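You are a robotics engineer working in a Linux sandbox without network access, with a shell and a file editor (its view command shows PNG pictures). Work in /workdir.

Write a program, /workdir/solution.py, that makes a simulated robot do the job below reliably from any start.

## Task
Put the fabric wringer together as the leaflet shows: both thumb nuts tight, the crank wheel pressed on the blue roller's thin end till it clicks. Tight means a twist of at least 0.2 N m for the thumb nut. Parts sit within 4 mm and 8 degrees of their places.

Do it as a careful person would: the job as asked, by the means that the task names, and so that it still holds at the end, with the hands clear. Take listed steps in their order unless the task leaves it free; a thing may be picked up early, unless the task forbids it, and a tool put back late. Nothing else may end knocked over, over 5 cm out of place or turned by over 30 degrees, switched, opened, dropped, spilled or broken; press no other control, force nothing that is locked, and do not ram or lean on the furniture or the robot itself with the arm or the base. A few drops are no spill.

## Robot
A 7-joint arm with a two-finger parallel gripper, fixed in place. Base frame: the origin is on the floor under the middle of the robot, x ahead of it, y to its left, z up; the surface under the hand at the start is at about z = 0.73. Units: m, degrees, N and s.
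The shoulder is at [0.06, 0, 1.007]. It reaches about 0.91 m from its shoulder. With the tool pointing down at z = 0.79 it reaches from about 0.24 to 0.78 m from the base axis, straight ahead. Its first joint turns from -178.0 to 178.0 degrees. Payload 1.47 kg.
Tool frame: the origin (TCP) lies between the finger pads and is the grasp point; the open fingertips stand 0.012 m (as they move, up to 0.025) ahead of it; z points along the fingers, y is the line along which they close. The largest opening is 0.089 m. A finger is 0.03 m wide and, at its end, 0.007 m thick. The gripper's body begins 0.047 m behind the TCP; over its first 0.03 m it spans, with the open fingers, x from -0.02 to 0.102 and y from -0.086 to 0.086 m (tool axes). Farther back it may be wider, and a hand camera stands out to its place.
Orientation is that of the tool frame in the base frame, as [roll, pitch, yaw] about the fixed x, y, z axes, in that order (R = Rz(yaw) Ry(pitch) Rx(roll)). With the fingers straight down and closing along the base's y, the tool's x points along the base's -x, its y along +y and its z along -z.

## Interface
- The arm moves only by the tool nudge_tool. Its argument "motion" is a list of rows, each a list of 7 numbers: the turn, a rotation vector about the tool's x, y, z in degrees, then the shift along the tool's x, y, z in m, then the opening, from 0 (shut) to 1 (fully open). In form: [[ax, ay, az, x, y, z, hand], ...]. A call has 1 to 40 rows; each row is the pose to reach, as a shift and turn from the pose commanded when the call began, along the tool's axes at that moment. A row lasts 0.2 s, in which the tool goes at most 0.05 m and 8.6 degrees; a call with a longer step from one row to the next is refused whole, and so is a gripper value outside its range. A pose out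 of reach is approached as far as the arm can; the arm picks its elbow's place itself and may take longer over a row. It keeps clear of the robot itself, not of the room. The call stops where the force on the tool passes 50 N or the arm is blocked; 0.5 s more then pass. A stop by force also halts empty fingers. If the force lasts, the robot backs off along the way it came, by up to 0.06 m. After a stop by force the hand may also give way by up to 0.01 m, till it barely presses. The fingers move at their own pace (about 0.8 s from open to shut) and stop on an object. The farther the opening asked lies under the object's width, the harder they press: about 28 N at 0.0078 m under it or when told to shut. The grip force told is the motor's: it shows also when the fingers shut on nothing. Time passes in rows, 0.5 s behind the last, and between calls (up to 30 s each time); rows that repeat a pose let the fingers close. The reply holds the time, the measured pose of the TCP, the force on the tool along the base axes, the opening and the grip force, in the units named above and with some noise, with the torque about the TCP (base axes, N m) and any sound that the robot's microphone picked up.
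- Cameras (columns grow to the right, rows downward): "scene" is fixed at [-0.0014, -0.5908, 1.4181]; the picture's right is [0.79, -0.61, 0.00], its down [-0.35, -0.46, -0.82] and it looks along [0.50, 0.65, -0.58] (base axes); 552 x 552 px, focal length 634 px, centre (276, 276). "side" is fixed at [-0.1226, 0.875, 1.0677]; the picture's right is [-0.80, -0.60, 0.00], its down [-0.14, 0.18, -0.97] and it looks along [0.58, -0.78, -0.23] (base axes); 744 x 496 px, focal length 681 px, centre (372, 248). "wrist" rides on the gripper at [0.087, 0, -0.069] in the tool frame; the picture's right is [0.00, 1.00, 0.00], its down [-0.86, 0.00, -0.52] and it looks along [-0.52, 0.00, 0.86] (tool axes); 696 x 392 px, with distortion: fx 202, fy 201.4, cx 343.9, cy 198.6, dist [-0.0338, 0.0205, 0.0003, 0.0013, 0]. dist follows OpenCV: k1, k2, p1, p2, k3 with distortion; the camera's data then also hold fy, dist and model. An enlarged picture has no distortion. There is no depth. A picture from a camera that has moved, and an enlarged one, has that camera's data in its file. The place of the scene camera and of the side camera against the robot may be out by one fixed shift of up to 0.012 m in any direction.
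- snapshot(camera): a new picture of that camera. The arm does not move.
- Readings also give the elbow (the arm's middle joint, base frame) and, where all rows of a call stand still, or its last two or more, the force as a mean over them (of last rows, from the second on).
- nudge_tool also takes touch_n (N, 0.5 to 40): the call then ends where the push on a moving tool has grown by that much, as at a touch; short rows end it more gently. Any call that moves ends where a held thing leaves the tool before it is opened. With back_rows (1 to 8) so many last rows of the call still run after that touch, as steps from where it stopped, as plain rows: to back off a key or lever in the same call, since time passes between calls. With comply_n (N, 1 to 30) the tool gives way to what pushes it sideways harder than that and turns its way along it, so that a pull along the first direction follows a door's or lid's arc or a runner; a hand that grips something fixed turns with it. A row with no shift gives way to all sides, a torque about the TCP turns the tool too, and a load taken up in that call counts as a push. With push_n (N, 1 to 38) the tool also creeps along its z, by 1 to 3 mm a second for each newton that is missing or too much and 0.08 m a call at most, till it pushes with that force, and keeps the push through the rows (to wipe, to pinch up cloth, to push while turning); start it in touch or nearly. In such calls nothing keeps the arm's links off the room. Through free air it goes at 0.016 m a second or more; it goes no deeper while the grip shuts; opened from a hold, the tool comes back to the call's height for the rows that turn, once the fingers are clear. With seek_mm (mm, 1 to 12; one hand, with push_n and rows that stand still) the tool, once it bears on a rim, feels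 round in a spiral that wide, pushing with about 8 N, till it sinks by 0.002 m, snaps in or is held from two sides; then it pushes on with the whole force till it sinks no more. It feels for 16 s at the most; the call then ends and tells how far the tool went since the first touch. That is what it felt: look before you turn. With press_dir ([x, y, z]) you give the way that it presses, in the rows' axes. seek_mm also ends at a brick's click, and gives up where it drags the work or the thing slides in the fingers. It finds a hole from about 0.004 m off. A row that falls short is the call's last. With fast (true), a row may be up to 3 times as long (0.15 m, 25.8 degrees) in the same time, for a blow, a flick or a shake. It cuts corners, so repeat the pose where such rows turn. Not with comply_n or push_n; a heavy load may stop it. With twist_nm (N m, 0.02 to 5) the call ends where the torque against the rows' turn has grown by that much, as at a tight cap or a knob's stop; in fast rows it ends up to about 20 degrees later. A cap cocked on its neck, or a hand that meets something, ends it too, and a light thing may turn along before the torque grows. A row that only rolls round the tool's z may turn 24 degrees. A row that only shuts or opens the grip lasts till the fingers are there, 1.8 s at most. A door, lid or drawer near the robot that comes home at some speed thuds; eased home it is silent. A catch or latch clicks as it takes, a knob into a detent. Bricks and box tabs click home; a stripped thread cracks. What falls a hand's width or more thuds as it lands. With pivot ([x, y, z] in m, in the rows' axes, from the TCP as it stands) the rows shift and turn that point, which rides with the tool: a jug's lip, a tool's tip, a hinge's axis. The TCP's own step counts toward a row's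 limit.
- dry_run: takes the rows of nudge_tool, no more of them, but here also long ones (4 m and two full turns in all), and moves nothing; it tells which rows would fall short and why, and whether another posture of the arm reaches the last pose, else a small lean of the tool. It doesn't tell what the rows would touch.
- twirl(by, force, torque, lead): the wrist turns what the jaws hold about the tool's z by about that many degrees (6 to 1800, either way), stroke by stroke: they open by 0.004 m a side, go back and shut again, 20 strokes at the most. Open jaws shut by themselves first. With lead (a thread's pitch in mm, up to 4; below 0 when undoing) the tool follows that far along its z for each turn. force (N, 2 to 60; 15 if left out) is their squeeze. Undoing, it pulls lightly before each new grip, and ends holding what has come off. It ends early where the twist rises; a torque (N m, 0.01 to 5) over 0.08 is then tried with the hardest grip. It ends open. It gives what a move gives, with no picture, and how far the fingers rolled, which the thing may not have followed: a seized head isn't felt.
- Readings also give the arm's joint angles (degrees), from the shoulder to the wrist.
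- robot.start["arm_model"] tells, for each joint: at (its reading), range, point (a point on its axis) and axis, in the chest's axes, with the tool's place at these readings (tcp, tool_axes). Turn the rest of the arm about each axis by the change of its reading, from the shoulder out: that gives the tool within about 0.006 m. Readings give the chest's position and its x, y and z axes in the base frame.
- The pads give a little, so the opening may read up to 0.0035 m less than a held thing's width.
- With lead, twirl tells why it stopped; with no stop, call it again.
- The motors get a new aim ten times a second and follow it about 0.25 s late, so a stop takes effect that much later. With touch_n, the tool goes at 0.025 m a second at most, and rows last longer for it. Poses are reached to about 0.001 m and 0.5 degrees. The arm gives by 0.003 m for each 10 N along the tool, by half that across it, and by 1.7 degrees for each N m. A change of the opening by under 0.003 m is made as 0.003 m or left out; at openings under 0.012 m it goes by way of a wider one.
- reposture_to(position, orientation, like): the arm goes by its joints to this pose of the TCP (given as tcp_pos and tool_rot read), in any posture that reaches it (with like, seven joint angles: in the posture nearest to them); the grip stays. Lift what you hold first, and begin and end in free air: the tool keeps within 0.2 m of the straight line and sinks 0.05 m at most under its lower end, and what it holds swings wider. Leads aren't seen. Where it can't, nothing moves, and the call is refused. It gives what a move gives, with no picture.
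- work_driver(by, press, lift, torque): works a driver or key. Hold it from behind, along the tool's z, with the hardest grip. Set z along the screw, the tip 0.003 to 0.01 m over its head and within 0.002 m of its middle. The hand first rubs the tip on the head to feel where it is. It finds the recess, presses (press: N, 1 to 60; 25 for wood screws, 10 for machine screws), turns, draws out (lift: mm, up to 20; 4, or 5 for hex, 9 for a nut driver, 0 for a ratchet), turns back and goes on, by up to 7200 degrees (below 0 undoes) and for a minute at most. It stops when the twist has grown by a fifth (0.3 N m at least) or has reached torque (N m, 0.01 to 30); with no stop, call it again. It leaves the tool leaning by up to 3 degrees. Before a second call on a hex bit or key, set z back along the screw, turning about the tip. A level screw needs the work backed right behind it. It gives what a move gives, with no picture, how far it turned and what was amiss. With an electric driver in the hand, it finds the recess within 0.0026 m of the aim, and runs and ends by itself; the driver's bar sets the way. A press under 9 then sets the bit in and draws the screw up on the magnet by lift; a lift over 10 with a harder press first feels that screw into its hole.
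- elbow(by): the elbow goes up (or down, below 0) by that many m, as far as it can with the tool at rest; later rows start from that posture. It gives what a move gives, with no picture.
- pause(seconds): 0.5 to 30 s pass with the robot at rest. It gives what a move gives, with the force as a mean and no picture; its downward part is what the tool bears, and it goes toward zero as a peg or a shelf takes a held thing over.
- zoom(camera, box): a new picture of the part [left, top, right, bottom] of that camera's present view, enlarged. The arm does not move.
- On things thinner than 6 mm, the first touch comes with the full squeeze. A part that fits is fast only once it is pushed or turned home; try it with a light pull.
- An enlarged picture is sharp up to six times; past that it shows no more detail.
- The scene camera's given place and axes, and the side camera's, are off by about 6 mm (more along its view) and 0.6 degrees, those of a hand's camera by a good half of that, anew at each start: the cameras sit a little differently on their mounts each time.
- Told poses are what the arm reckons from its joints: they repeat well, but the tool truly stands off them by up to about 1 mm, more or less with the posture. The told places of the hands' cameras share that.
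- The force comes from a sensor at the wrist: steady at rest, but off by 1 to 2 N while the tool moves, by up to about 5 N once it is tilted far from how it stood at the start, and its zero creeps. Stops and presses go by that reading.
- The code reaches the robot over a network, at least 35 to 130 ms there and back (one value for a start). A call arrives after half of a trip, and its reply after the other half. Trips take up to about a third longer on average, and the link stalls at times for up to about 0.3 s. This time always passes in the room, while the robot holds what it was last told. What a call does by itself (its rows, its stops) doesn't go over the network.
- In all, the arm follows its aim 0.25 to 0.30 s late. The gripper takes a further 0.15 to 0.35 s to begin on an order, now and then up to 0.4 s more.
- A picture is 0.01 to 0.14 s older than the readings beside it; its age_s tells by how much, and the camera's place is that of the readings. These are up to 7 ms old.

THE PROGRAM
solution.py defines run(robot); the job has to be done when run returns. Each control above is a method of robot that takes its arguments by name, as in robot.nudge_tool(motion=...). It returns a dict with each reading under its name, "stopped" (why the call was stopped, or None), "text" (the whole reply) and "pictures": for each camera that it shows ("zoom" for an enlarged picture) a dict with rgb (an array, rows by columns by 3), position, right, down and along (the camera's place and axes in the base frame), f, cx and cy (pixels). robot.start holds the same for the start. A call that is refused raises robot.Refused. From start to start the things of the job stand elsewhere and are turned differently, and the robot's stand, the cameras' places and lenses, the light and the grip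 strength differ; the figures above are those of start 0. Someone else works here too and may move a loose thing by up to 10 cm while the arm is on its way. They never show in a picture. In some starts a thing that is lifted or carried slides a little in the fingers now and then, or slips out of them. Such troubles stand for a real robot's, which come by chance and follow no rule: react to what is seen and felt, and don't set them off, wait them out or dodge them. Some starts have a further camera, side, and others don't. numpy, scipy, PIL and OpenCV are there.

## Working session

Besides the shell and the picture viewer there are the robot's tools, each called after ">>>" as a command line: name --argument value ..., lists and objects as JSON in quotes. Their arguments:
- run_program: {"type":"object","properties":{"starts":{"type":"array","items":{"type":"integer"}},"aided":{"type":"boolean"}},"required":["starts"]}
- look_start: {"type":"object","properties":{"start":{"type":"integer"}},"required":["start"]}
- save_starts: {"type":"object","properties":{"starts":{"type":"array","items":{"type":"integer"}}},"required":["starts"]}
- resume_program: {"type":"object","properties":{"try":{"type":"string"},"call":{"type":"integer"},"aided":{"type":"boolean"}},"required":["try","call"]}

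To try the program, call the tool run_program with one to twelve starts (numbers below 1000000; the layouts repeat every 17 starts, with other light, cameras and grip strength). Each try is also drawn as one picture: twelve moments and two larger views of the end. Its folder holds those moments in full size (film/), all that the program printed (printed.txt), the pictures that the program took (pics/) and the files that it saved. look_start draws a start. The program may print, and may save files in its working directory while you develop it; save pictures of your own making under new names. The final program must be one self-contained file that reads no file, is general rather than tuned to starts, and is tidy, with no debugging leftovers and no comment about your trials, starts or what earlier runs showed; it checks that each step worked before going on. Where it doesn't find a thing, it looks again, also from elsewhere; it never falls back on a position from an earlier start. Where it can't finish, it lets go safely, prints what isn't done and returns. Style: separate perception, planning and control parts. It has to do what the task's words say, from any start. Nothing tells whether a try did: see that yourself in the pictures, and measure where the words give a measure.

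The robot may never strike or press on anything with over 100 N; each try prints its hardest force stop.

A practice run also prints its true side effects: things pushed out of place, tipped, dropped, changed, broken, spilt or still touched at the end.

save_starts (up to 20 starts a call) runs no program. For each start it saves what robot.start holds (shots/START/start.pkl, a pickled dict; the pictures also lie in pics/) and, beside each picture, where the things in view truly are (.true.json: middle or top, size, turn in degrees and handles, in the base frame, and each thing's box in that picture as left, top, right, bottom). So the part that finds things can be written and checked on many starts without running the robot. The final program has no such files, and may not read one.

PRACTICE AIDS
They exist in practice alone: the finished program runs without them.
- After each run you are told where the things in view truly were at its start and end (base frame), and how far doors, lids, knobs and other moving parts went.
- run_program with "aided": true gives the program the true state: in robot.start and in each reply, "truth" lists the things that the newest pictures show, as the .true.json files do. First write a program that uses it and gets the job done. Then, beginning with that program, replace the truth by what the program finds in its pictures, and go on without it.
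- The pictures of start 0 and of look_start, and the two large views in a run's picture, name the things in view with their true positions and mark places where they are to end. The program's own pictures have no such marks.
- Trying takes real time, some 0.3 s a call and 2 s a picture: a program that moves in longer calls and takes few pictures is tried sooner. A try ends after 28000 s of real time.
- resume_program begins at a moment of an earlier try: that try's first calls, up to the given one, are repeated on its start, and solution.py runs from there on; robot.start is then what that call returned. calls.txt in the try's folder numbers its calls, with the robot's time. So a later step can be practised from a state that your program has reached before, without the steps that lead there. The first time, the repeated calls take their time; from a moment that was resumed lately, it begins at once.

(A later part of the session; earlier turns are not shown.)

```bash
cd /workdir; cat src/00_head.py src/20_parts.py src/32_find.py
```

```text
"""Assembles the fabric wringer in the order of its leaflet.

Sections: geometry (poses, solids, the parts' drawings), perception (cameras, finding and
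fitting parts), planning (arm model, clearance, choice of grips), control (moves and guarded
moves) and the job itself.  Lengths are in metres unless a table says millimetres.
"""
import copy
import functools
import itertools
import math

import cv2
import numpy as np
from scipy import ndimage
from scipy.spatial.transform import Rotation

MM = 0.001
X, Y, Z = np.eye(3)




# ======================================================================================
# The parts and the hand, drawn in millimetres
# ======================================================================================

ENDS = (1, -1)
UPRIGHT, LYING, HALF_TURN, END_FOR_END = np.eye(4), spin(Y, 90), spin(Z, 180), spin(X, 180)
FULL_OPENING = 0.0888
MAT = 9 * MM  # how thick the mat is on which the parts are laid out
BASE_PLATE = (-121, 121, -58, 58, 0, 13)
ARROWS = [pair for e in ENDS for pair in itertools.combinations(
    [(39.7, e * 36.5, 14.3), (39.7, e * 55.4, 14.3), (90, e * 46, 14.3)], 2)]
THIN_END = (0, 0, 5, 118.5, 137.5)
KNUCKLE = np.array([(14.5, 20), (20, 34), (25.5, 49.5), (16.5, 55), (8.5, 58.5)])  # from its pivot


def frame_solid(*boxes):
    """Origin under the base's middle, x along the rollers toward the red arrows."""
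    boxes = list(boxes)
    for e, s in itertools.product(ENDS, ENDS):
        cheek = (e * 98.2, e * 111.5)
        boxes += [(*cheek, s * 8.3, s * 26.6, 14, 134), (*cheek, s * 26.6, s * 56.8, 14, 64.5),
                  (*cheek, s * 26.6, s * 38.4, 64.5, 75.6), (*cheek, s * 52.4, s * 56.8, 64.5, 75.5),
                  (e * 30.3, e * 81.2, s * 29.3, s * 32.1, 14, 18.6)]
    for e in ENDS:
        boxes += [(e * 94.1, e * 115.6, -15.8, 15.8, 14, 27.3),
                  (e * 81.2, e * 84, -32.1, 32.1, 14, 18.6)]
    studs = [(e * 105, e * 17.5, 3, 134, 158.8) for e in ENDS]
    return Solid(boxes, studs, ARROWS, plain_boxes=[BASE_PLATE])


def slider_solid(*peg):
    """A bearing or a pressure block: a core that runs in a cheek's slot, between two flanges."""
    flanges = [(e * 7.85, e * 10.35, -14.8, 14.8, 0, 18) for e in ENDS]
    return Solid([*flanges, (-7.85, 7.85, -7.1, 7.1, 0, 18)], peg)


def roller_solid(*thin_end):
    collars = [(0, 0, 11, e * 86.1, e * 90.6) for e in ENDS]
    return Solid(cylinders=[(0, 0, 18, -74.7, 74.7), (0, 0, 7, -118.5, 118.5), *collars, *thin_end])


def finger_swing(opening):
    """The angle (radians) at which the links stand out that carry the fingers."""
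    return math.asin((0.035465 - (FULL_OPENING - opening) / 2) / 0.055)


def fingertip(opening):
    """How far the fingertips stand ahead of the TCP."""
    return 0.055 * math.cos(finger_swing(opening)) - 0.030


def skew(width, opening):
    """By how many degrees a bar of some width is askew when it holds the fingers that far open."""
    angles = np.radians(np.arange(25))
    return np.interp(opening, width / np.cos(angles) + 30 * MM * np.tan(angles), np.degrees(angles))


@functools.lru_cache
def hand_solid(opening):
    """The room that the gripper and its camera take up, in the tool frame."""
    half, tip = opening / 2 / MM, fingertip(opening) / MM
    knuckle = KNUCKLE @ turn(Z, math.degrees(finger_swing(opening)))[:2, :2] + (35, -89.5)
    boxes = [(-25, 25, -51, 51, -70, -47), (-37.5, 37.5, -52, 52, -154, -70),
             (-55, -31, -17, 17, -121, -84), (72, 98, -22, 22, -103, -69),
             (98, 107, -22, 22, -97, -80), (35, 84, -22, 22, -128, -98)]
    for e in ENDS:
        boxes += [(-15, 15, e * half, e * (half + 7), tip - 39, tip),
                  (-11, 11, e * (half + 7), e * (half + 12), tip - 39, tip - 8),
                  (-18, 18, e * (half + 5), e * (half + 18), tip - 54, tip - 39),
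                  (-18, 18, e * 30, e * (half + 33), -99, tip - 54)]
        boxes += [(-6, 6, e * 30, e * max(a[0], b[0]), a[1], b[1])
                  for a, b in zip(knuckle, knuckle[1:])]
    return Solid(plain_boxes=boxes)


@functools.lru_cache
def hand_skin(opening):
    """Points on the hand, and round the room that the wrist may take up behind it."""
    fine, coarse = (hand_solid(opening).skin(step * MM) for step in (2.5, 6))
    wrist = Solid(plain_cylinders=[(0, 0, 55, -150, -205), (0, 0, 100, -205, -295)]).skin(14 * MM)
    return np.vstack([fine[fine[:, 2] > fingertip(opening) - 0.02], coarse, wrist])


class Kind:
    """A sort of part.

    across: its width between the fingers.  rests: the ways in which it may lie on a table, the
    usual one first.  likenesses: the turns after which it is as good as before.  patch: for a
    long part, the length, width and height of its coloured top.  mark: what tells its ends apart.
    cradle: what it is laid out on.  room: the space to keep clear of, if more than the solid.
    """

    def __init__(self, name, solid, colour, across, rests, likenesses=(), patch=None, mark=None,
                 cradle=None, room=None):
        self.name, self.solid, self.colour, self.across = name, solid, colour, across * MM
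        self.mark, self.cradle, self.room = mark, cradle, room or solid
        hull = np.vstack(self.room.hulls)
        self.rests = [shifted(rest, -Z * apply(rest, hull)[:, 2].min()) for rest in rests]
        self.round = not len(solid.low)
        self.reversible = bool(likenesses)
        self.likenesses = [like @ spin(Z, roll) for like in (UPRIGHT, *likenesses)
                           for roll in range(0, 360, 10 if self.round else 360)]
        self.patch = None if patch is None else np.array(patch) * MM
        self.skin = self.room.skin(6 * MM)


def cradle_solid(half_length, height):
    chocks = [(e * (half_length - 18), e * half_length, -22, 22, 0, height) for e in ENDS]
    return Solid(plain_boxes=[(-half_length, half_length, -26, 26, 0, 6), *chocks])


FRAME = Kind("frame", frame_solid(), "green", 14, [UPRIGHT], patch=(242, 116, 14),
             mark=Solid(lines=ARROWS, plain_boxes=[BASE_PLATE]))
BAR_SEAT = pose(134 * MM * Z)
CAPPED_FRAME = Kind("frame", frame_solid((-121, 121, -28, 28, 134, 146)), "green", 14, [UPRIGHT])
PAN_RIM = [pair for e in ENDS for pair in (((-75, e * 27.5, 16), (75, e * 27.5, 16)),
                                           ((e * 79, -23, 16), (e * 79, 23, 16)))]
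PAN_WALLS = [box for e in ENDS for box in ((-79.5, 79.5, e * 25.7, e * 27.7, 0, 16),
                                           (e * 77.5, e * 79.5, -27.7, 27.7, 0, 16))]
PAN = Kind("drip pan", Solid(lines=PAN_RIM, plain_boxes=[(-79.5, 79.5, -27.7, 27.7, 0, 16)]),
           "steel", 56, [UPRIGHT], [HALF_TURN], patch=(159, 55, 16),
           room=Solid(plain_boxes=[(-79.5, 79.5, -27.7, 27.7, 0, 3), *PAN_WALLS]))
BAR = Kind("top bar", Solid([(-121, 121, -28, 28, 0, 12)],
                            rings=[(e * 105, e * 17.5, 3.8, 12) for e in ENDS]),
           "wood", 56, [UPRIGHT], [HALF_TURN], patch=(242, 56, 12))
BLUE_ROLLER = Kind("blue roller", roller_solid(THIN_END), "blue", 35.6, [LYING],
                   patch=(150, 36, 25), mark=Solid(cylinders=[THIN_END]),
                   cradle=cradle_solid(112, 34))
WHITE_ROLLER = Kind("white roller", roller_solid(), "white", 35.6, [LYING], [END_FOR_END],
                    patch=(150, 36, 25), cradle=cradle_solid(112, 34))
ROD_ENDS = [(0, 0, r, e * a, e * b) for e in ENDS for r, a, b in ((6, 95, 115.5), (8.7, 115.5, 121))]
ROD = Kind("guide rod", Solid(cylinders=ROD_ENDS, plain_cylinders=[(0, 0, 6, -115.5, 115.5)]),
           "steel", 11.6, [LYING], [END_FOR_END], patch=(242, 12, 18), cradle=cradle_solid(86, 26))
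BEARING = Kind("bearing", slider_solid(), "brass", 21, [UPRIGHT, LYING, spin(X, 90)], [HALF_TURN])
BLOCK = Kind("pressure block", slider_solid((0, 0, 3.85, 18, 26)), "black", 21,
             [UPRIGHT, LYING, spin(X, 90), spin(X, 145), spin(Y, 130)], [HALF_TURN])
SPRING = Kind("spring", Solid(cylinders=[(0, 0, 6.65, 1.2, 18.8)],
                              rings=[(0, 0, 4.6, z) for z in (1.2, 18.8)], ribbed=True),
              "red", 13.6, [UPRIGHT, LYING], [shifted(END_FOR_END, 20 * MM * Z)],
              room=Solid(plain_cylinders=[(0, 0, 6.8, 0, 20)]))
NUT = Kind("thumb nut", Solid(cylinders=[(0, 0, 13.7, 4.8, 14.9), (0, 0, 7, 0, 4.8)],
                              rings=[(0, 0, 3.2, z) for z in (0, 14.9)]), "brass", 28,
           [spin(Y, tilt) for tilt in (0, 35, 60, 90, 180)])
WHEEL = Kind("crank wheel", Solid(cylinders=[(0, 0, 27.3, 19.2, 30.8), (0, 0, 13.75, 0, 19.2)]),
             "red", 55.6, [spin(Y, tilt) for tilt in (0, 55)],
             room=Solid(plain_cylinders=[(0, 0, 27.8, 19.2, 56), (0, 0, 13.75, 0, 19.2)]))
LONG_KINDS = [PAN, BAR, BLUE_ROLLER, WHITE_ROLLER, ROD]
SMALL_KINDS = [WHEEL, BEARING, NUT, BLOCK, SPRING]
PROPS = [kind.room for kind in (FRAME, *LONG_KINDS)]  # what a fallen part may come to lie on


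class Item:
    """A part that has been seen somewhere, and how sure that is."""

    def __init__(self, kind, where, merit=1.0):
        self.kind, self.pose, self.merit = kind, where, merit
        self.share, self.seen_closely, self.stale = 1.0, False, False

    @property
    def body(self):
        return self.kind.solid, self.pose

    @property
    def middle(self):
        return apply(self.pose, self.kind.solid.middle)

    def anchor(self):
        """A level pose at its middle, with x along its length."""
        return pose(self.middle, turn(Z, heading(self.pose[:3, 2 if self.kind.round else 0])))

    def surroundings(self, margin):
        """The corners of a box around it."""
        solid = self.kind.solid
        return apply(self.pose, solid.corners + margin * np.sign(solid.corners - solid.middle))

    def nearest_likeness(self, other):
        """Of the poses that look just like its own, the one turned least from another pose."""
        same = max((self.pose @ like for like in self.kind.likenesses),
                   key=lambda p: np.trace(p[:3, :3].T @ other[:3, :3]))
        if self.kind.round:
            return pose(same[:3, 3], aligning(other[:3, 2], same[:3, 2]) @ other[:3, :3])
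        return same

    def clashes(self, other):
        """Whether the two can't both be there."""
        return min(a.kind.solid.distance(apply(inverse(a.pose), [b.middle]))[0]
                   for a, b in ((self, other), (other, self))) < 7 * MM


def refine(item, views, spread, reach, screens=None):
    """The item fitted to the views; spread is along the base axes, x turned to its length.

    The last view is trusted; the others may be a little off, across the line to the last one.
    """
    anchor = item.anchor()
    unknown, held = Unknown(anchor, spread), inverse(anchor) @ item.pose
    sightings = []
    for view, hiding in zip(views, screens or [()] * len(views)):
        line = spin(Z, heading((view.eye - views[-1].eye)[:3, 3]))
        slack = [] if view is views[-1] else [Unknown(line, (0, 0.8, 0.3, 0, 0, 0)), inverse(line)]
        sightings.append(Sighting.of(view, item.kind.solid, *slack, unknown, held, screens=hiding))
    fit(sightings, reach)
    support = np.average([s.support() for s in sightings], 0, [s.share + 1e-6 for s in sightings])
    item = Item(item.kind, unknown.pose @ held, support)
    item.share = max(s.share for s in sightings)
    return item


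def peaks(image, floor, gap, most):
    """Column and row of the highest spots of an image."""
    tops = np.argwhere((image > floor) & (image == ndimage.maximum_filter(image, 2 * gap + 1)))
    found = []
    for top in sorted(tops, key=lambda at: -image[tuple(at)]):
        if all(np.abs(top[::-1] - other).max() > gap for other in found):
            found.append(top[::-1])
    return found[:most]


def overhead(centre, yaw, span, grain):
    """A camera far above a point, whose pixels are squares of that grain on the table."""
    size = round(span / grain)
    return Camera(pose(centre + 10 * Z, downward(yaw)), 10 / grain, [size / 2] * 2, [size] * 2)


def stamp(mask, rim):
    """Weights that give the mean of an image within a mask less the mean just around it."""
    around = cv2.dilate(mask, np.ones((2 * rim + 3,) * 2)) - cv2.dilate(mask, np.ones((3, 3)))
    return (mask / max(mask.sum(), 1) - around / max(around.sum(), 1)).astype(np.float32)


def long_guesses(view, kind, colour, centre, span):
    """Poses at which a patch of the part's colour, length and width shows around a centre."""
    grain = 2.5 * MM
    length, width, height = kind.patch
    centre = centre + height * Z
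    colour = cv2.GaussianBlur(colour, (0, 0), max(0.3, 0.4 * grain * view.scale(centre)))
    inner = 2 * np.round(kind.patch[:2] / grain / 2).astype(int) + 1
    found = []
    for yaw in range(0, 180, 3):
        camera = overhead(centre, yaw, span, grain)
        top = view.redraw(colour, camera, centre[2])
        within, outer = (cv2.boxFilter(top, -1, tuple(s), normalize=False)
                         for s in (inner, inner + 8))
        match = within / inner.prod() - (outer - within) / ((inner + 8).prod() - inner.prod())
        for _ in range(3):
            _, merit, _, (column, row) = cv2.minMaxLoc(match)
            found.append((merit, pose(camera.ground(column, row, centre[2]), turn(Z, yaw))))
            cv2.rectangle(match, (column - inner[0], row - inner[1] - 3),
                          (column + inner[0], row + inner[1] + 3), 0, -1)
    best = []
    for merit, where in sorted(found, key=lambda f: -f[0]):
        offsets = [np.abs(apply(inverse(other), where[:3, 3])) for other in best]
        if merit > 0.25 and all(x > 0.6 * length or y > width + 0.01 for x, y, _ in offsets):
            best.append(where)
    rest = pose(rotation=kind.rests[0][:3, :3]) if kind.round else pose(-height * Z)
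    flips = [UPRIGHT] if kind.reversible else [UPRIGHT, HALF_TURN]
    return [slid @ flip @ rest for where in best[:4] for flip in flips
            for slid in slides(view, kind, colour, where, rest)]


def slides(view, kind, colour, where, rest):
    """A long part's guess moved along its length, where a patch of colour places it worst."""
    if kind is not FRAME:
        return [where @ pose(slide * MM * X) for slide in (0, -7, 7)]
    options = [where @ pose(slide * MM * X) for slide in range(-48, 49, 6)]
    return [max(options, key=lambda at: colour_match(view, Item(kind, at @ rest), colour))]


def small_guesses(view, kind, colour, spot, height):
    """The resting poses near a spot whose silhouettes match the coloured pixels best."""
    size, margin = 72, 12
    camera = view.window(spot, 1.2 * kind.solid.radius + 12 * MM, size)
    blur = 0.4 * view.scale(spot) / camera.scale(spot)
    patch = view.redraw(cv2.GaussianBlur(colour, (0, 0), max(0.3, blur)), camera, spot[2])
    found = []
    for rest in kind.rests:
        level = abs(rest[2, 2]) > 0.99
        matches = []
        for yaw in range(0, 180 if level else 360, 400 if level and kind.round else 12):
            where = pose(height * Z, turn(Z, yaw)) @ rest
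            middle = apply(where, kind.solid.middle)
            where = shifted(where, camera.ground(*camera.centre - 0.5, middle[2]) - middle)
            mask = camera.silhouette((kind.solid, where))[margin:-margin, margin:-margin]
            _, merit, _, at = cv2.minMaxLoc(cv2.matchTemplate(patch, stamp(mask, 2), cv2.TM_CCORR))
            moved = camera.ground(*(camera.centre - 0.5 + at - margin), middle[2])
            matches.append((merit, shifted(where, moved - apply(where, kind.solid.middle))))
        found.append(max(matches, key=lambda m: m[0]))
    floor = max(0.3, 0.85 * max(merit for merit, _ in found))
    return [where for merit, where in found if merit > floor]


def colour_match(view, item, colour):
    """How much more of its colour the item's silhouette has than what lies just around it."""
    solid = item.kind.solid
    if item.kind.patch is not None and item.kind.round:
        solid = Solid(cylinders=[max(solid.cylinders / MM, key=lambda c: c[2] * (c[4] - c[3]))])
    rim = max(2, round(2.5 * MM * view.scale(item.middle)))
    return float((stamp(view.silhouette((solid, item.pose)), rim) * colour).sum())


def find(view, kinds, centre, span, known=(), hints=(), props=()):
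    """What may be parts of these kinds on the surface around a centre; some may be the same thing.

    known: bodies that are already accounted for and may hide things.  hints: items to try too.
    props: the solids among the known on which a part may lie.
    """
    taken, propping = (view.silhouette(*(body for body in known if (body[0] in props) == prop))
                       for prop in (False, True))
    taken, ground = cv2.dilate(taken, np.ones((3, 3))), np.maximum(view.colours["table"], propping)
    found = []
    for kind in kinds:
        colour = view.colours[kind.colour] * (1 - taken)
        if kind.patch is not None:
            guesses = long_guesses(view, kind, colour, centre, span)
            spread, reach = (5, 5, 6 if kind is FRAME else 2, 0, 0, 3), 7 * MM
        else:
            guesses = [where for spot in colour_spots(view, kind, colour, ground, centre, span)
                       for where in small_guesses(view, kind, colour, spot, centre[2])]
            spread, reach = (3, 3, 3, 3, 3, 8), 2.5 * MM
        for where in guesses + [hint.pose for hint in hints if hint.kind is kind]:
            item = refine(Item(kind, where), [view], spread, reach, [known])
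            match = max(0, colour_match(view, item, colour))
            item.merit = math.sqrt(item.merit * item.share * match)
            if kind.mark:
                mark = Sighting.of(view, kind.mark, item.pose, screens=known)
                item.merit *= 0.7 + 0.3 * (mark.support() if mark.share > 0.5 else 0.5)
            elif kind.patch is None and where[2, 2] < 0.99:
                item.merit *= 0.93
            found.append(item)
    return found


def colour_spots(view, kind, colour, ground, centre, span):
    """Places with a spot of the part's colour and about its size, and with ground around it."""
    grain, height = 2 * MM, centre[2] + kind.solid.middle[2]
    camera = overhead(centre, 0, span, grain)
    radius = 0.5 * kind.solid.radius / grain
    blur = max(0.3, 0.4 * grain * view.scale(centre))
    top, ground = (view.redraw(cv2.GaussianBlur(image, (0, 0), blur), camera, height)
                   for image in (colour, ground))
    spots = cv2.GaussianBlur(top, (0, 0), 0.8 * radius) - cv2.GaussianBlur(top, (0, 0), 3 * radius)
    spots *= cv2.GaussianBlur(ground, (0, 0), 3 * radius) > 0.15
    return [camera.ground(*at, height) for at in peaks(spots, 0.2, round(2 * radius), 8)]


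def sifted(items, floor=0.4):
    """The likely items, best first, less those that clash with a better or a newer one."""
    kept = []
    for item in sorted(items, key=lambda i: -i.merit * (0.65 if i.stale else 1)):
        if item.merit > floor and not any(item.clashes(other) for other in kept):
            kept.append(item)
    return sorted(kept, key=lambda i: -i.merit)
```

```bash
cd /workdir; cat src/34_measure.py src/50_arm.py src/52_move.py
```

```text
def depths(item, view):
    """The poses, higher and lower, at which an item would look about the same in a view."""
    ray = view.eye[:3, 3] - item.middle
    return [shifted(item.pose, ray / ray[2] * rise * MM) for rise in (0, -9, -4, 6, 14)]


def variations(item):
    """Poses around an item's: gloss and shadows mislead, and a long part may be propped up."""
    if item.kind in SMALL_KINDS:
        flipped = item.anchor() @ HALF_TURN @ inverse(item.anchor()) @ item.pose
        return [shifted(start, distance * MM * turn(Z, yaw) @ X) for distance in (3.5, 7)
                for start in (item.pose, flipped) for yaw in range(0, 360, 60)]
    anchor, rolls = item.anchor(), (0,) if item.kind.round else (0, -18, 18)
    return [anchor @ spin(Y, pitch) @ spin(X, roll) @ inverse(anchor) @ item.pose
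            for roll in rolls for pitch in (-6, 6, -13, 13, 0)]


def locate(item, views, screens, height, props=()):
    """What truly lies about where an item was seen, from close views of it; or None."""
    small, best = item.kind in SMALL_KINDS, None
    kinds = [k for k in SMALL_KINDS if k.colour == item.kind.colour] if small else [item.kind]
    centre, span = item.middle * (1, 1, 0) + height * Z, 2 * item.kind.solid.radius + 0.06
    guesses = [(guess, view) for view, hiding in zip(views, screens)
               for guess in find(view, kinds, centre, span, hiding, [item], props)
               if guess.merit > 0.4 and np.linalg.norm(guess.middle - item.middle) < 0.03]
    guesses.sort(key=lambda pair: -pair[0].merit)

    def improve(kind, starts, spread):
        nonlocal best
        for start in starts:
            if best is None or best.merit < 0.82:
                seen = refine(Item(kind, start), views, spread, (3 if small else 6) * MM, screens)
                seen.merit *= np.mean([min(1, 0.3 + coloured_share(view, seen, hiding))
                                       for view, hiding in zip(views, screens)])
                if best is None or seen.merit > best.merit + 0.03:
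                    best = seen

    if not guesses:
        return None
    for guess, view in guesses[:6]:
        improve(guess.kind, depths(guess, view), (3, 3, 3, 4, 4, 8) if small else (5, 5, 4, 0, 0, 3))
    improve(best.kind, variations(best), (3, 3, 3, 8, 8, 8) if small else (6, 6, 8, 4, 4, 3))
    return settled(best, views, screens, height) if best.merit > 0.35 else None


def settled(item, views, screens, height):
    """A part fitted again as lying flat on the mat or the table, if that is about how it lies."""
    down = item.pose[:3, :3].T @ -Z
    flat = down * (1, 1, 0) if item.kind.round and abs(down[2]) < 0.7 else np.round(down)
    if angle_between(down, flat) > (9 if item.kind in SMALL_KINDS else 2) or np.abs(flat).sum() > 1.5:
        return item
    rotation = item.pose[:3, :3] @ aligning(flat, down)
    level = pose(item.middle - rotation @ item.kind.solid.middle, rotation)
    sunk = height - apply(level, item.kind.skin)[:, 2].min()
    if item.kind in SMALL_KINDS and sunk > MAT / 2:
        sunk -= MAT
    resting = abs(sunk) < (3.5 if item.kind in SMALL_KINDS else 5) * MM
    ray = views[-1].eye[:3, 3] - item.middle
    guess = Item(item.kind, shifted(level, sunk * resting * ray / ray[2]))
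    found = refine(guess, views, (2, 2, 0 if resting else 2, 0, 0, 5), 2 * MM, screens)
    return Item(item.kind, found.pose, item.merit)


def coloured_share(view, item, screens):
    """How much of what ought to show of an item has its colour."""
    inner = cv2.erode(view.silhouette(item.body), np.ones((3, 3)))
    pixels = np.argwhere(inner)
    pixels = pixels[::1 + len(pixels) // 3000]
    rays = np.c_[(pixels[:, ::-1] + 0.5 - view.centre) / view.focal, np.ones(len(pixels))]
    depths = []
    for solid, where in [item.body, *screens]:
        local = inverse(where) @ view.eye
        depths.append(solid.cast(local[:3, 3], rays @ local[:3, :3].T)[0])
    shown = pixels[np.isfinite(depths[0]) & (np.argmin(depths, axis=0) == 0)]
    return float(view.colours[item.kind.colour][tuple(shown.T)].sum() / max(len(shown), 1))


def recognise(item, view, screens, spread):
    """An item that may be partly hidden, fitted to a view and judged by edges and colour."""
    seen = refine(item, [view], spread, 3 * MM, [screens])
    seen.merit = math.sqrt(seen.merit * coloured_share(view, seen, screens))
    return seen


def in_fingers(view, load, tool, screens, spread, start=(0, 0, 0)):
    """A held part fitted to a view, in the tool frame, from a start shifted in x, z and tilt."""
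    pads = pose((fingertip(load.kind.across) - 5 * MM) * Z)
    x, z, tilt = start
    unknown = Unknown(pads @ pose((x * MM, 0, z * MM), turn(Y, tilt)), spread)
    sighting = Sighting.of(view, load.kind.solid, tool, unknown, inverse(pads) @ load.pose,
                           screens=screens)
    fit([sighting], 3 * MM)
    return Item(load.kind, unknown.pose @ inverse(pads) @ load.pose, sighting.support())


class Hold:
    """How a part lay in the fingers when they had just closed, for telling later if it has slid.

    At that moment its height is known.  Later, one picture shows well that it has slid, but
    hardly whether along the fingers or across them.
    """

    RESTING, STEADY = (2.5, 0.6, 0.2, 0.3, 0.3, 1), (0.15, 0.3, 0.1, 0, 0, 0.2)
    FREE = (3, 0.3, 3, 0.3, 4, 0.3)

    def __init__(self, load, view, tool, screens):
        self.load = in_fingers(view, load, tool, screens, self.RESTING)
        self.looks = [self.load, in_fingers(view, self.load, tool, screens, self.FREE)]

    def review(self, view, tool, screens):
        """The part as it lies in the fingers now, and whether it had better be gripped anew.

        Of a long part only the slide along its length counts: its end lies under the camera, and
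        the rest is felt.  The pan mirrors too much for a picture to tell even that.  The wheel
        finds its way by feel.
        """
        steady = [in_fingers(view, look, tool, screens, self.STEADY) for look in self.looks]
        merit = max(seen.merit for seen in steady)
        if merit < 0.8 and self.load.kind is not PAN:
            starts = itertools.product((0, 4, -4), (0, 4, -4), (0, -6, 6))
            free = max((in_fingers(view, self.load, tool, screens, self.FREE, s) for s in starts),
                       key=lambda seen: round(seen.merit, 1))
            if free.merit > merit + 0.15:
                if free.kind in LONG_KINDS:
                    slide = (free.middle - self.load.middle) * X
                    return Item(free.kind, shifted(self.load.pose, slide), free.merit), False
                if free.kind is WHEEL:
                    return free if free.merit > 0.8 else steady[0], False
                if min(self._seeming_slide(view, tool, screens, look, free)
                       for look in self.looks) > 1.3 * MM:
                    return free, True
        return steady[0], False

    @staticmethod
    def _seeming_slide(view, tool, screens, before, after):
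        """How far the part's edges have moved as the camera sees them."""
        sighting = Sighting.of(view, before.kind.solid, tool @ before.pose, screens=screens)
        points, pixels, normals = sighting.trace()
        moved = view.project(apply(tool @ after.pose, sighting.points)) - pixels
        return (np.abs((moved * normals).sum(axis=1)) * points[:, 2] / view.focal).max(initial=0)


def frames_near(view, frame):
    """Poses around a former one at which the frame's green shows best, whatever is fitted in it."""
    rim = [(x, e * 50, 14) for e in ENDS for x in range(-90, 31, 12)]
    rim += [(a * 105, e * y, z) for a in ENDS for e in ENDS for y, z in ((33, 75), (45, 64))] * 2
    around = [(x, e * 70, 0) for e in ENDS for x in range(-110, 111, 22)]
    around += [(e * 135, y, 0) for e in ENDS for y in (-50, -30, 30, 50)]
    weights = np.r_[np.full(len(rim), 1 / len(rim)), np.full(len(around), -0.6 / len(around))]
    green = cv2.GaussianBlur(view.colours["green"], (0, 0), 3 * MM * view.scale(frame[:3, 3]))
    shifts = np.array(list(itertools.product(*[range(-120, 121, 5)] * 2, [0]))) * MM
    found = []
    for yaw in range(-45, 46, 3):
        turned = frame @ spin(Z, yaw)
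        pixels = view.project(apply(turned, np.array(rim + around) * MM) + shifts[:, None])
        merits = cv2.remap(green, pixels.astype(np.float32), None, cv2.INTER_LINEAR) @ weights
        found.append((merits.max(), shifted(turned, shifts[merits.argmax()])))
    best = [where for _, where in sorted(found, key=lambda f: -f[0])[:3]]
    return [where @ pose(slide * MM * X) for where in best for slide in (0, -8, 8, -16, 16)]


def frames_under_bar(view, frame):
    """Poses around a former one at which the frame would stand under something like its top bar."""
    bars = long_guesses(view, BAR, view.colours["wood"], (frame @ BAR_SEAT)[:3, 3], 0.55)
    return [Item(BAR, bar).nearest_likeness(frame) @ inverse(BAR_SEAT) for bar in bars]


class HandCamera:
    """Takes enlarged pictures with the wrist camera and learns where it truly sits on the hand."""

    def __init__(self, robot, tool):
        self.robot = robot
        self.lens = View(robot.start["pictures"]["wrist"])
        self.told = inverse(tool) @ self.lens.told
        self.mount, self.balance = np.eye(4), None

    def at(self, tool):
        """The whole camera as it stands at a pose of the tool."""
        return Camera(tool @ self.told @ inverse(self.mount), self.lens.focal, self.lens.centre,
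                      self.lens.size)

    def look(self, tool, points):
        """An enlarged picture that holds the points, as far as the camera sees them."""
        size = self.lens.size
        pixels = np.clip(self.at(tool).project(points), 0, size)
        low, high = pixels.min(axis=0), pixels.max(axis=0)
        half = size / 2 * np.clip(((high - low + 6) / size).max(), 1 / 6, 0.999)
        middle = np.clip((low + high) / 2, half + 0.1, size - half - 0.1)
        box = np.concatenate([middle - half, middle + half])
        picture = self.robot.zoom(camera="wrist", box=box.tolist())["pictures"]["zoom"]
        view = View(picture, self.mount, self.balance)
        self.balance = view.balance
        return view

    def calibrate(self, looks, frame):
        """Learns the mount from (view, hand) pairs that show the frame; returns its pose."""
        mount = Unknown(np.eye(4), (4, 4, 4, 0.5, 0.5, 0.5))
        place = Unknown(frame, (6, 6, 4, 0, 0, 2))
        sightings = []
        for view, hand in looks:
            slack = Unknown(frame, (0.3, 0.3, 0.3, 0.03, 0.03, 0.03))
            sightings.append(Sighting(view, FRAME.solid, mount, inverse(view.told), slack,
                                      inverse(frame), place, screens=[hand]))
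        for reach in (12, 9, 15, 9):
            for span in (reach, reach, 3):
                fit(sightings, span * MM)
            if min(sighting.support() for sighting in sightings) > 0.6:
                self.mount = mount.pose
                return place.pose
        return None

    def lower(self, distance):
        """Corrects the mount by a distance along the fingers."""
        eye = shifted(self.told @ inverse(self.mount), distance * Z)
        self.mount = inverse(eye) @ self.told


# ======================================================================================
# Control
# ======================================================================================

class Setback(Exception):
    """A step went wrong in a way that a fresh look and another try may mend."""


class Dropped(Setback):
    """The part has left the fingers."""

    def __init__(self):
        super().__init__("the part left the fingers")


class Arm:
    """Moves the tool by poses in the base frame and keeps the latest readings."""

    GIVE = 0.3 * MM

    def __init__(self, robot):
        self.robot, self.clicked = robot, False
        self._read(robot.start)
        self.aim = self.tool
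        self.opening = self.width

    def _read(self, reply):
        rotation = Rotation.from_euler("xyz", reply["tool_rot"], degrees=True).as_matrix()
        self.tool = pose(reply["tcp_pos"], rotation)
        self.joints = np.array(reply["joint angles"])
        self.force = np.array(reply.get("mean force") or reply["ft_force"])
        self.torque = np.array(reply["wrist_torque"])
        self.width = reply["grip_width"]
        self.text = reply["text"]
        heard = [line for line in self.text.splitlines() if line.startswith("heard")]
        self.clicked |= any("snap" in line or "click" in line for line in heard)

    def _rows(self, poses):
        """The poses as rows of a motion, whose turns run on past half a turn."""
        rows, turned = [], np.zeros(3)
        for step in (inverse(self.aim) @ p for p in poses):
            short = rotation_vector(step[:3, :3])
            turned = min(short, short - 360 * unit(short), key=lambda v: np.linalg.norm(v - turned))
            rows.append([*turned.tolist(), *step[:3, 3].tolist(), min(1, self.opening / FULL_OPENING)])
        return rows

    def _track(self, expected):
        """Keeps the commanded pose in step with the measured one, past the arm's small scatter."""
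        shift = self.tool[:3, 3] - expected[:3, 3]
        lean = rotation_vector(self.tool[:3, :3] @ expected[:3, :3].T)
        slack = 0.8 * MM + 0.3 * MM * np.linalg.norm(self.force)
        shift -= np.clip(shift, -slack, slack)
        lean -= np.clip(lean, -0.5, 0.5)
        self.aim = pose(expected[:3, 3] + shift, turn(lean, np.linalg.norm(lean)) @ expected[:3, :3])

    def follow(self, waypoints, stride=0.04, swing=8.0, hold=0, **options):
        """Goes through the poses.  Returns whether a touch or a block has stopped it."""
        poses = between([self.aim, *waypoints], stride, swing)[1:]
        poses += poses[-1:] * hold
        while poses:
            count = 1
            while count < min(40, len(poses)) and gap_between(self.aim, poses[count])[1] < 165:
                count += 1
            batch, poses = poses[:count], poses[count:]
            reply = self.robot.nudge_tool(motion=self._rows(batch), **options)
            self._read(reply)
            why = reply["stopped"] or ""
            if "as much as was asked" in why:
                self._track(self._nearest_on([self.aim, *batch]))
                return True
            if why or "out of reach" in self.text:
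                self._halt(why)
                return True
            self._track(batch[-1])
        return False

    def _halt(self, why):
        """Takes the arm's pose as its aim after a call that has ended early."""
        self.aim = self.tool
        if "left the tool" in why:
            raise Dropped

    def _nearest_on(self, poses):
        fine = between(poses, 0.2 * MM, 0.3)
        places = np.array([p[:3, 3] + 0.03 * p[:3, 0] for p in fine])
        here = self.tool[:3, 3] + 0.03 * self.tool[:3, 0]
        return fine[np.linalg.norm(places - here, axis=1).argmin()]

    def move(self, *waypoints, **options):
        """A move through free air, which nothing ought to stop."""
        if self.follow(waypoints, **options):
            raise Setback("the arm stopped short")

    def feel(self, target, newtons, stride=0.005):
        """A slow move that ends at a touch.  Returns whether it touched."""
        return self.follow([target], stride=stride, touch_n=newtons)

    def push(self, direction, newtons, seek=0):
        """Presses on with a steady force, and gives way to the sides or feels round for a hole."""
        before, manner = self.force, {"seek_mm": seek / MM} if seek else {"comply_n": 1}
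        reply = self.robot.nudge_tool(motion=self._rows([self.aim] * 4), push_n=newtons,
                                      press_dir=(direction @ self.aim[:3, :3]).tolist(), **manner)
        self._read(reply)
        self._halt(reply["stopped"] or "")
        pressing = max(0, (before - self.force) @ direction)
        self.aim = shifted(self.tool, self.GIVE * pressing * direction)

    def rub(self, offsets, newtons):
        """Slides the fingertips through level offsets while they press down with a steady force."""
        start = self.aim
        poses = between([start, *(shifted(start, offset) for offset in offsets)], 4 * MM, 1)[1:]
        self._read(self.robot.nudge_tool(motion=self._rows([start] * 3 + poses), push_n=newtons))
        self.aim = self.tool

    def true_up(self):
        """Takes out most of the small miss between the commanded pose and the measured one."""
        miss = np.clip(self.aim[:3, 3] - self.tool[:3, 3], -MM, MM)
        self.follow([shifted(self.aim, 0.7 * miss)])

    def set_opening(self, opening):
        self.opening = max(0.0, opening)
        self.follow([self.aim])

    def reaches(self, waypoints):
        """Whether the arm, from its present posture, gets through the poses."""
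        stride, swing = 0.05, 12.0
        while len(poses := between([self.aim, *waypoints], stride, swing)[1:]) > 40:
            stride, swing, waypoints = stride * 1.3, swing * 1.3, waypoints[::-2][::-1]
        return "every row is in reach" in self.robot.dry_run(motion=self._rows(poses))["text"]

    def reposture(self, target, joints):
        """Goes to a pose by way of the joints.  Returns whether there was a way."""
        angles = Rotation.from_matrix(target[:3, :3]).as_euler("xyz", degrees=True)
        try:
            reply = self.robot.reposture_to(position=target[:3, 3].tolist(),
                                            orientation=angles.tolist(), like=joints.tolist())
        except self.robot.Refused:
            return False
        self._read(reply)
        self._track(target)
        if reply["stopped"]:
            self._halt(reply["stopped"])
            raise Setback("the arm stopped short")
        return True

    def rest(self):
        """Stands still for a moment, for a steady reading of the force."""
        self._read(self.robot.pause(seconds=0.5))

    def twirl(self, degrees, pitch, torque=None):
        """Screws what is between the fingers.  Returns how far, and if the torque was reached."""
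        limit = {"torque": torque} if torque else {}
        reply = self.robot.twirl(by=float(np.clip(degrees, -1800, 1800)), lead=pitch / MM, **limit)
        self._read(reply)
        self.aim, self.opening = self.tool, self.width
        return abs(reply["fingers rolled"]), "rose to the torque" in (reply["stopped"] or "")


class Hand:
    """Takes the hand, and the part in it, through free air and up to things."""

    EASING = 4 * MM  # the arm's give, lifted by this much, takes about 13 N off a heavy thing

    def __init__(self, arm, planner):
        self.arm, self.planner = arm, planner
        self.load = None

    def body(self):
        return hand_solid(round(self.arm.width, 4)), self.arm.tool

    def bodies(self):
        """The hand and its load, as things that hide others."""
        loads = [(self.load.kind.room, self.arm.tool @ self.load.pose)] if self.load else []
        return [self.body(), *loads]

    def cloud(self):
        """Points on the hand and its load, in the tool frame."""
        points = hand_skin(round(max(self.arm.width, self.arm.opening), 3))
        if self.load:
            points = np.vstack([points, apply(self.load.pose, self.load.kind.skin)])
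        return points

    def move(self, *waypoints, stride=0.04):
        self.arm.move(*waypoints, stride=min(stride, 0.03) if self.load else stride, hold=1)
        if self.load and self.arm.width < self.load.kind.across / 2:
            raise Dropped

    def free_pose(self, tool):
        """The nearest pose that is clear of all things and within reach."""
        free = self.planner.within_reach(tool, self.cloud())
        if free is None:
            raise Setback("a place is out of reach")
        return free

    def _path(self, end):
        joints, strain = self.planner.kinematics.postures([end])
        if not np.isfinite(strain[0]):
            raise Setback("a place is out of reach")
        return self.planner.path(self.arm.aim, self.arm.joints, end, joints[0], self.cloud())

    def aloft(self, tool):
        """The same turn of the tool, high up where the arm can swing freely."""
        shoulder = self.planner.kinematics.shoulder
        outward = unit((tool[:3, 3] - shoulder) * (1, 1, 0))
        above = (shoulder + 0.15 * tool[:3, 2]) * (1, 1, 0) + (self.planner.bench.height + 0.32) * Z
        options = [pose(above + radius * outward, tool[:3, :3]) for radius in (0.42, 0.5, 0.34, 0.58)]
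        return options[np.isfinite(self.planner.kinematics.postures(options)[1]).argmax()]

    def climb(self):
        """Goes high up without turning, over whatever lies on the way."""
        here, joints = self.arm.aim, self.arm.joints
        self.arm.follow(self.planner.path(here, joints, self.aloft(here), joints, self.cloud()))

    def swing(self, end):
        """Goes by the arm's joints, from high up, to a pose that is high up too."""
        here = self.arm.aim[:3, 3]
        plain = self.aloft(pose(here, downward(heading(here - self.planner.kinematics.shoulder))))
        joints, strain = self.planner.kinematics.postures([end, plain])
        if not np.isfinite(strain[0]):
            raise Setback("a place is out of reach")
        if not self.arm.reposture(end, joints[0]):
            if not self.arm.reposture(plain, joints[1]):
                self.arm.follow([plain])
            if not self.arm.reposture(end, joints[0]):
                raise Setback("the arm finds no way to change its posture")

    def travel(self, end):
        """Goes to a pose over everything between; changes the arm's posture if it has to."""
        path = self._path(end)
        if not self.arm.reaches(path):
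            self.climb()
            self.swing(self.aloft(end))
            path = self._path(end)
        self.move(*path)

    def rise(self):
        """Goes up till it is clear of all things."""
        above = self.planner.cleared(self.arm.aim, self.cloud())
        if above[2, 3] > self.arm.aim[2, 3]:
            free = self.planner.within_reach(self.arm.aim, self.cloud())
            straight = free is None or np.hypot(*(free - above)[:2, 3]) > MM
            self.arm.follow([above if straight else free], stride=0.02)

    def let_go(self):
        """Opens the fingers a little and draws them back."""
        self.load = None
        self.arm.set_opening(self.arm.width + RELEASE + 0.5 * MM)
        self.arm.follow([self.arm.aim @ pose(-0.02 * Z)], stride=0.007)
        self.rise()

    def descend(self, tool):
        """Comes straight down on a pose from free air.  Returns whether it has met something."""
        self.travel(self.free_pose(shifted(tool, 0.03 * Z)))
        self.move(shifted(tool, (self.arm.aim[2, 3] - tool[2, 3]) * Z))
        return self.arm.feel(tool, 4)

    def drag(self, item, tool, way):
        """Draws a part along the table, with the shut fingers pressing on its top."""
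        self.arm.opening = 0.0
        if (not self.descend(shifted(tool, 8 * MM * Z))
                and self.arm.feel(shifted(tool, -0.018 * Z), 3, 0.003)):
            self.arm.follow([shifted(self.arm.aim, -MM * Z)])
            self.arm.feel(shifted(self.arm.aim, way), 10, 0.004)
            item.pose = shifted(item.pose, 0.75 * way)
        item.seen_closely = False
        self.rise()

    def slide(self, start, end, width):
        """Grips a heavy thing, takes some of its weight and slides it to another pose of the tool."""
        self.arm.opening = width + 0.016
        if self.descend(start):
            raise Setback("the fingers met something on the way down")
        self.arm.set_opening(0)
        if abs(self.arm.width - width) < 4 * MM:
            square, end = self.arm.width, shifted(end, self.EASING * Z)
            way = np.sign(rotation_vector(start[:3, :3].T @ end[:3, :3])[2])
            self.arm.follow([shifted(start, self.EASING * Z)])
            if not self.arm.follow([end], stride=0.004, swing=3):
                self.arm.follow([end @ spin(Z, way * skew(square, self.arm.width))], swing=3)
            self.arm.follow([shifted(self.arm.aim, -self.EASING * Z)])
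        self.let_go()

    def grip(self, item, plan):
        """Lowers the fingers round a part and closes them."""
        self.descend(plan.pick)
        if self.arm.tool[2, 3] > plan.pick[2, 3] + 2.5 * MM:
            raise Setback("the fingers met something on the way down")
        self.arm.set_opening(0)
        if not -4 * MM < self.arm.width - plan.grip.width < 2 * MM:
            self.arm.set_opening(plan.opening)
            raise Setback("the fingers didn't close on the part")
        missed = apply(inverse(self.arm.tool), plan.pick[:3, 3]) * (1, 0, 1)
        self.load = Item(item.kind, shifted(inverse(plan.grip.pose), missed))
        self.planner.bench.loose.remove(item)
```

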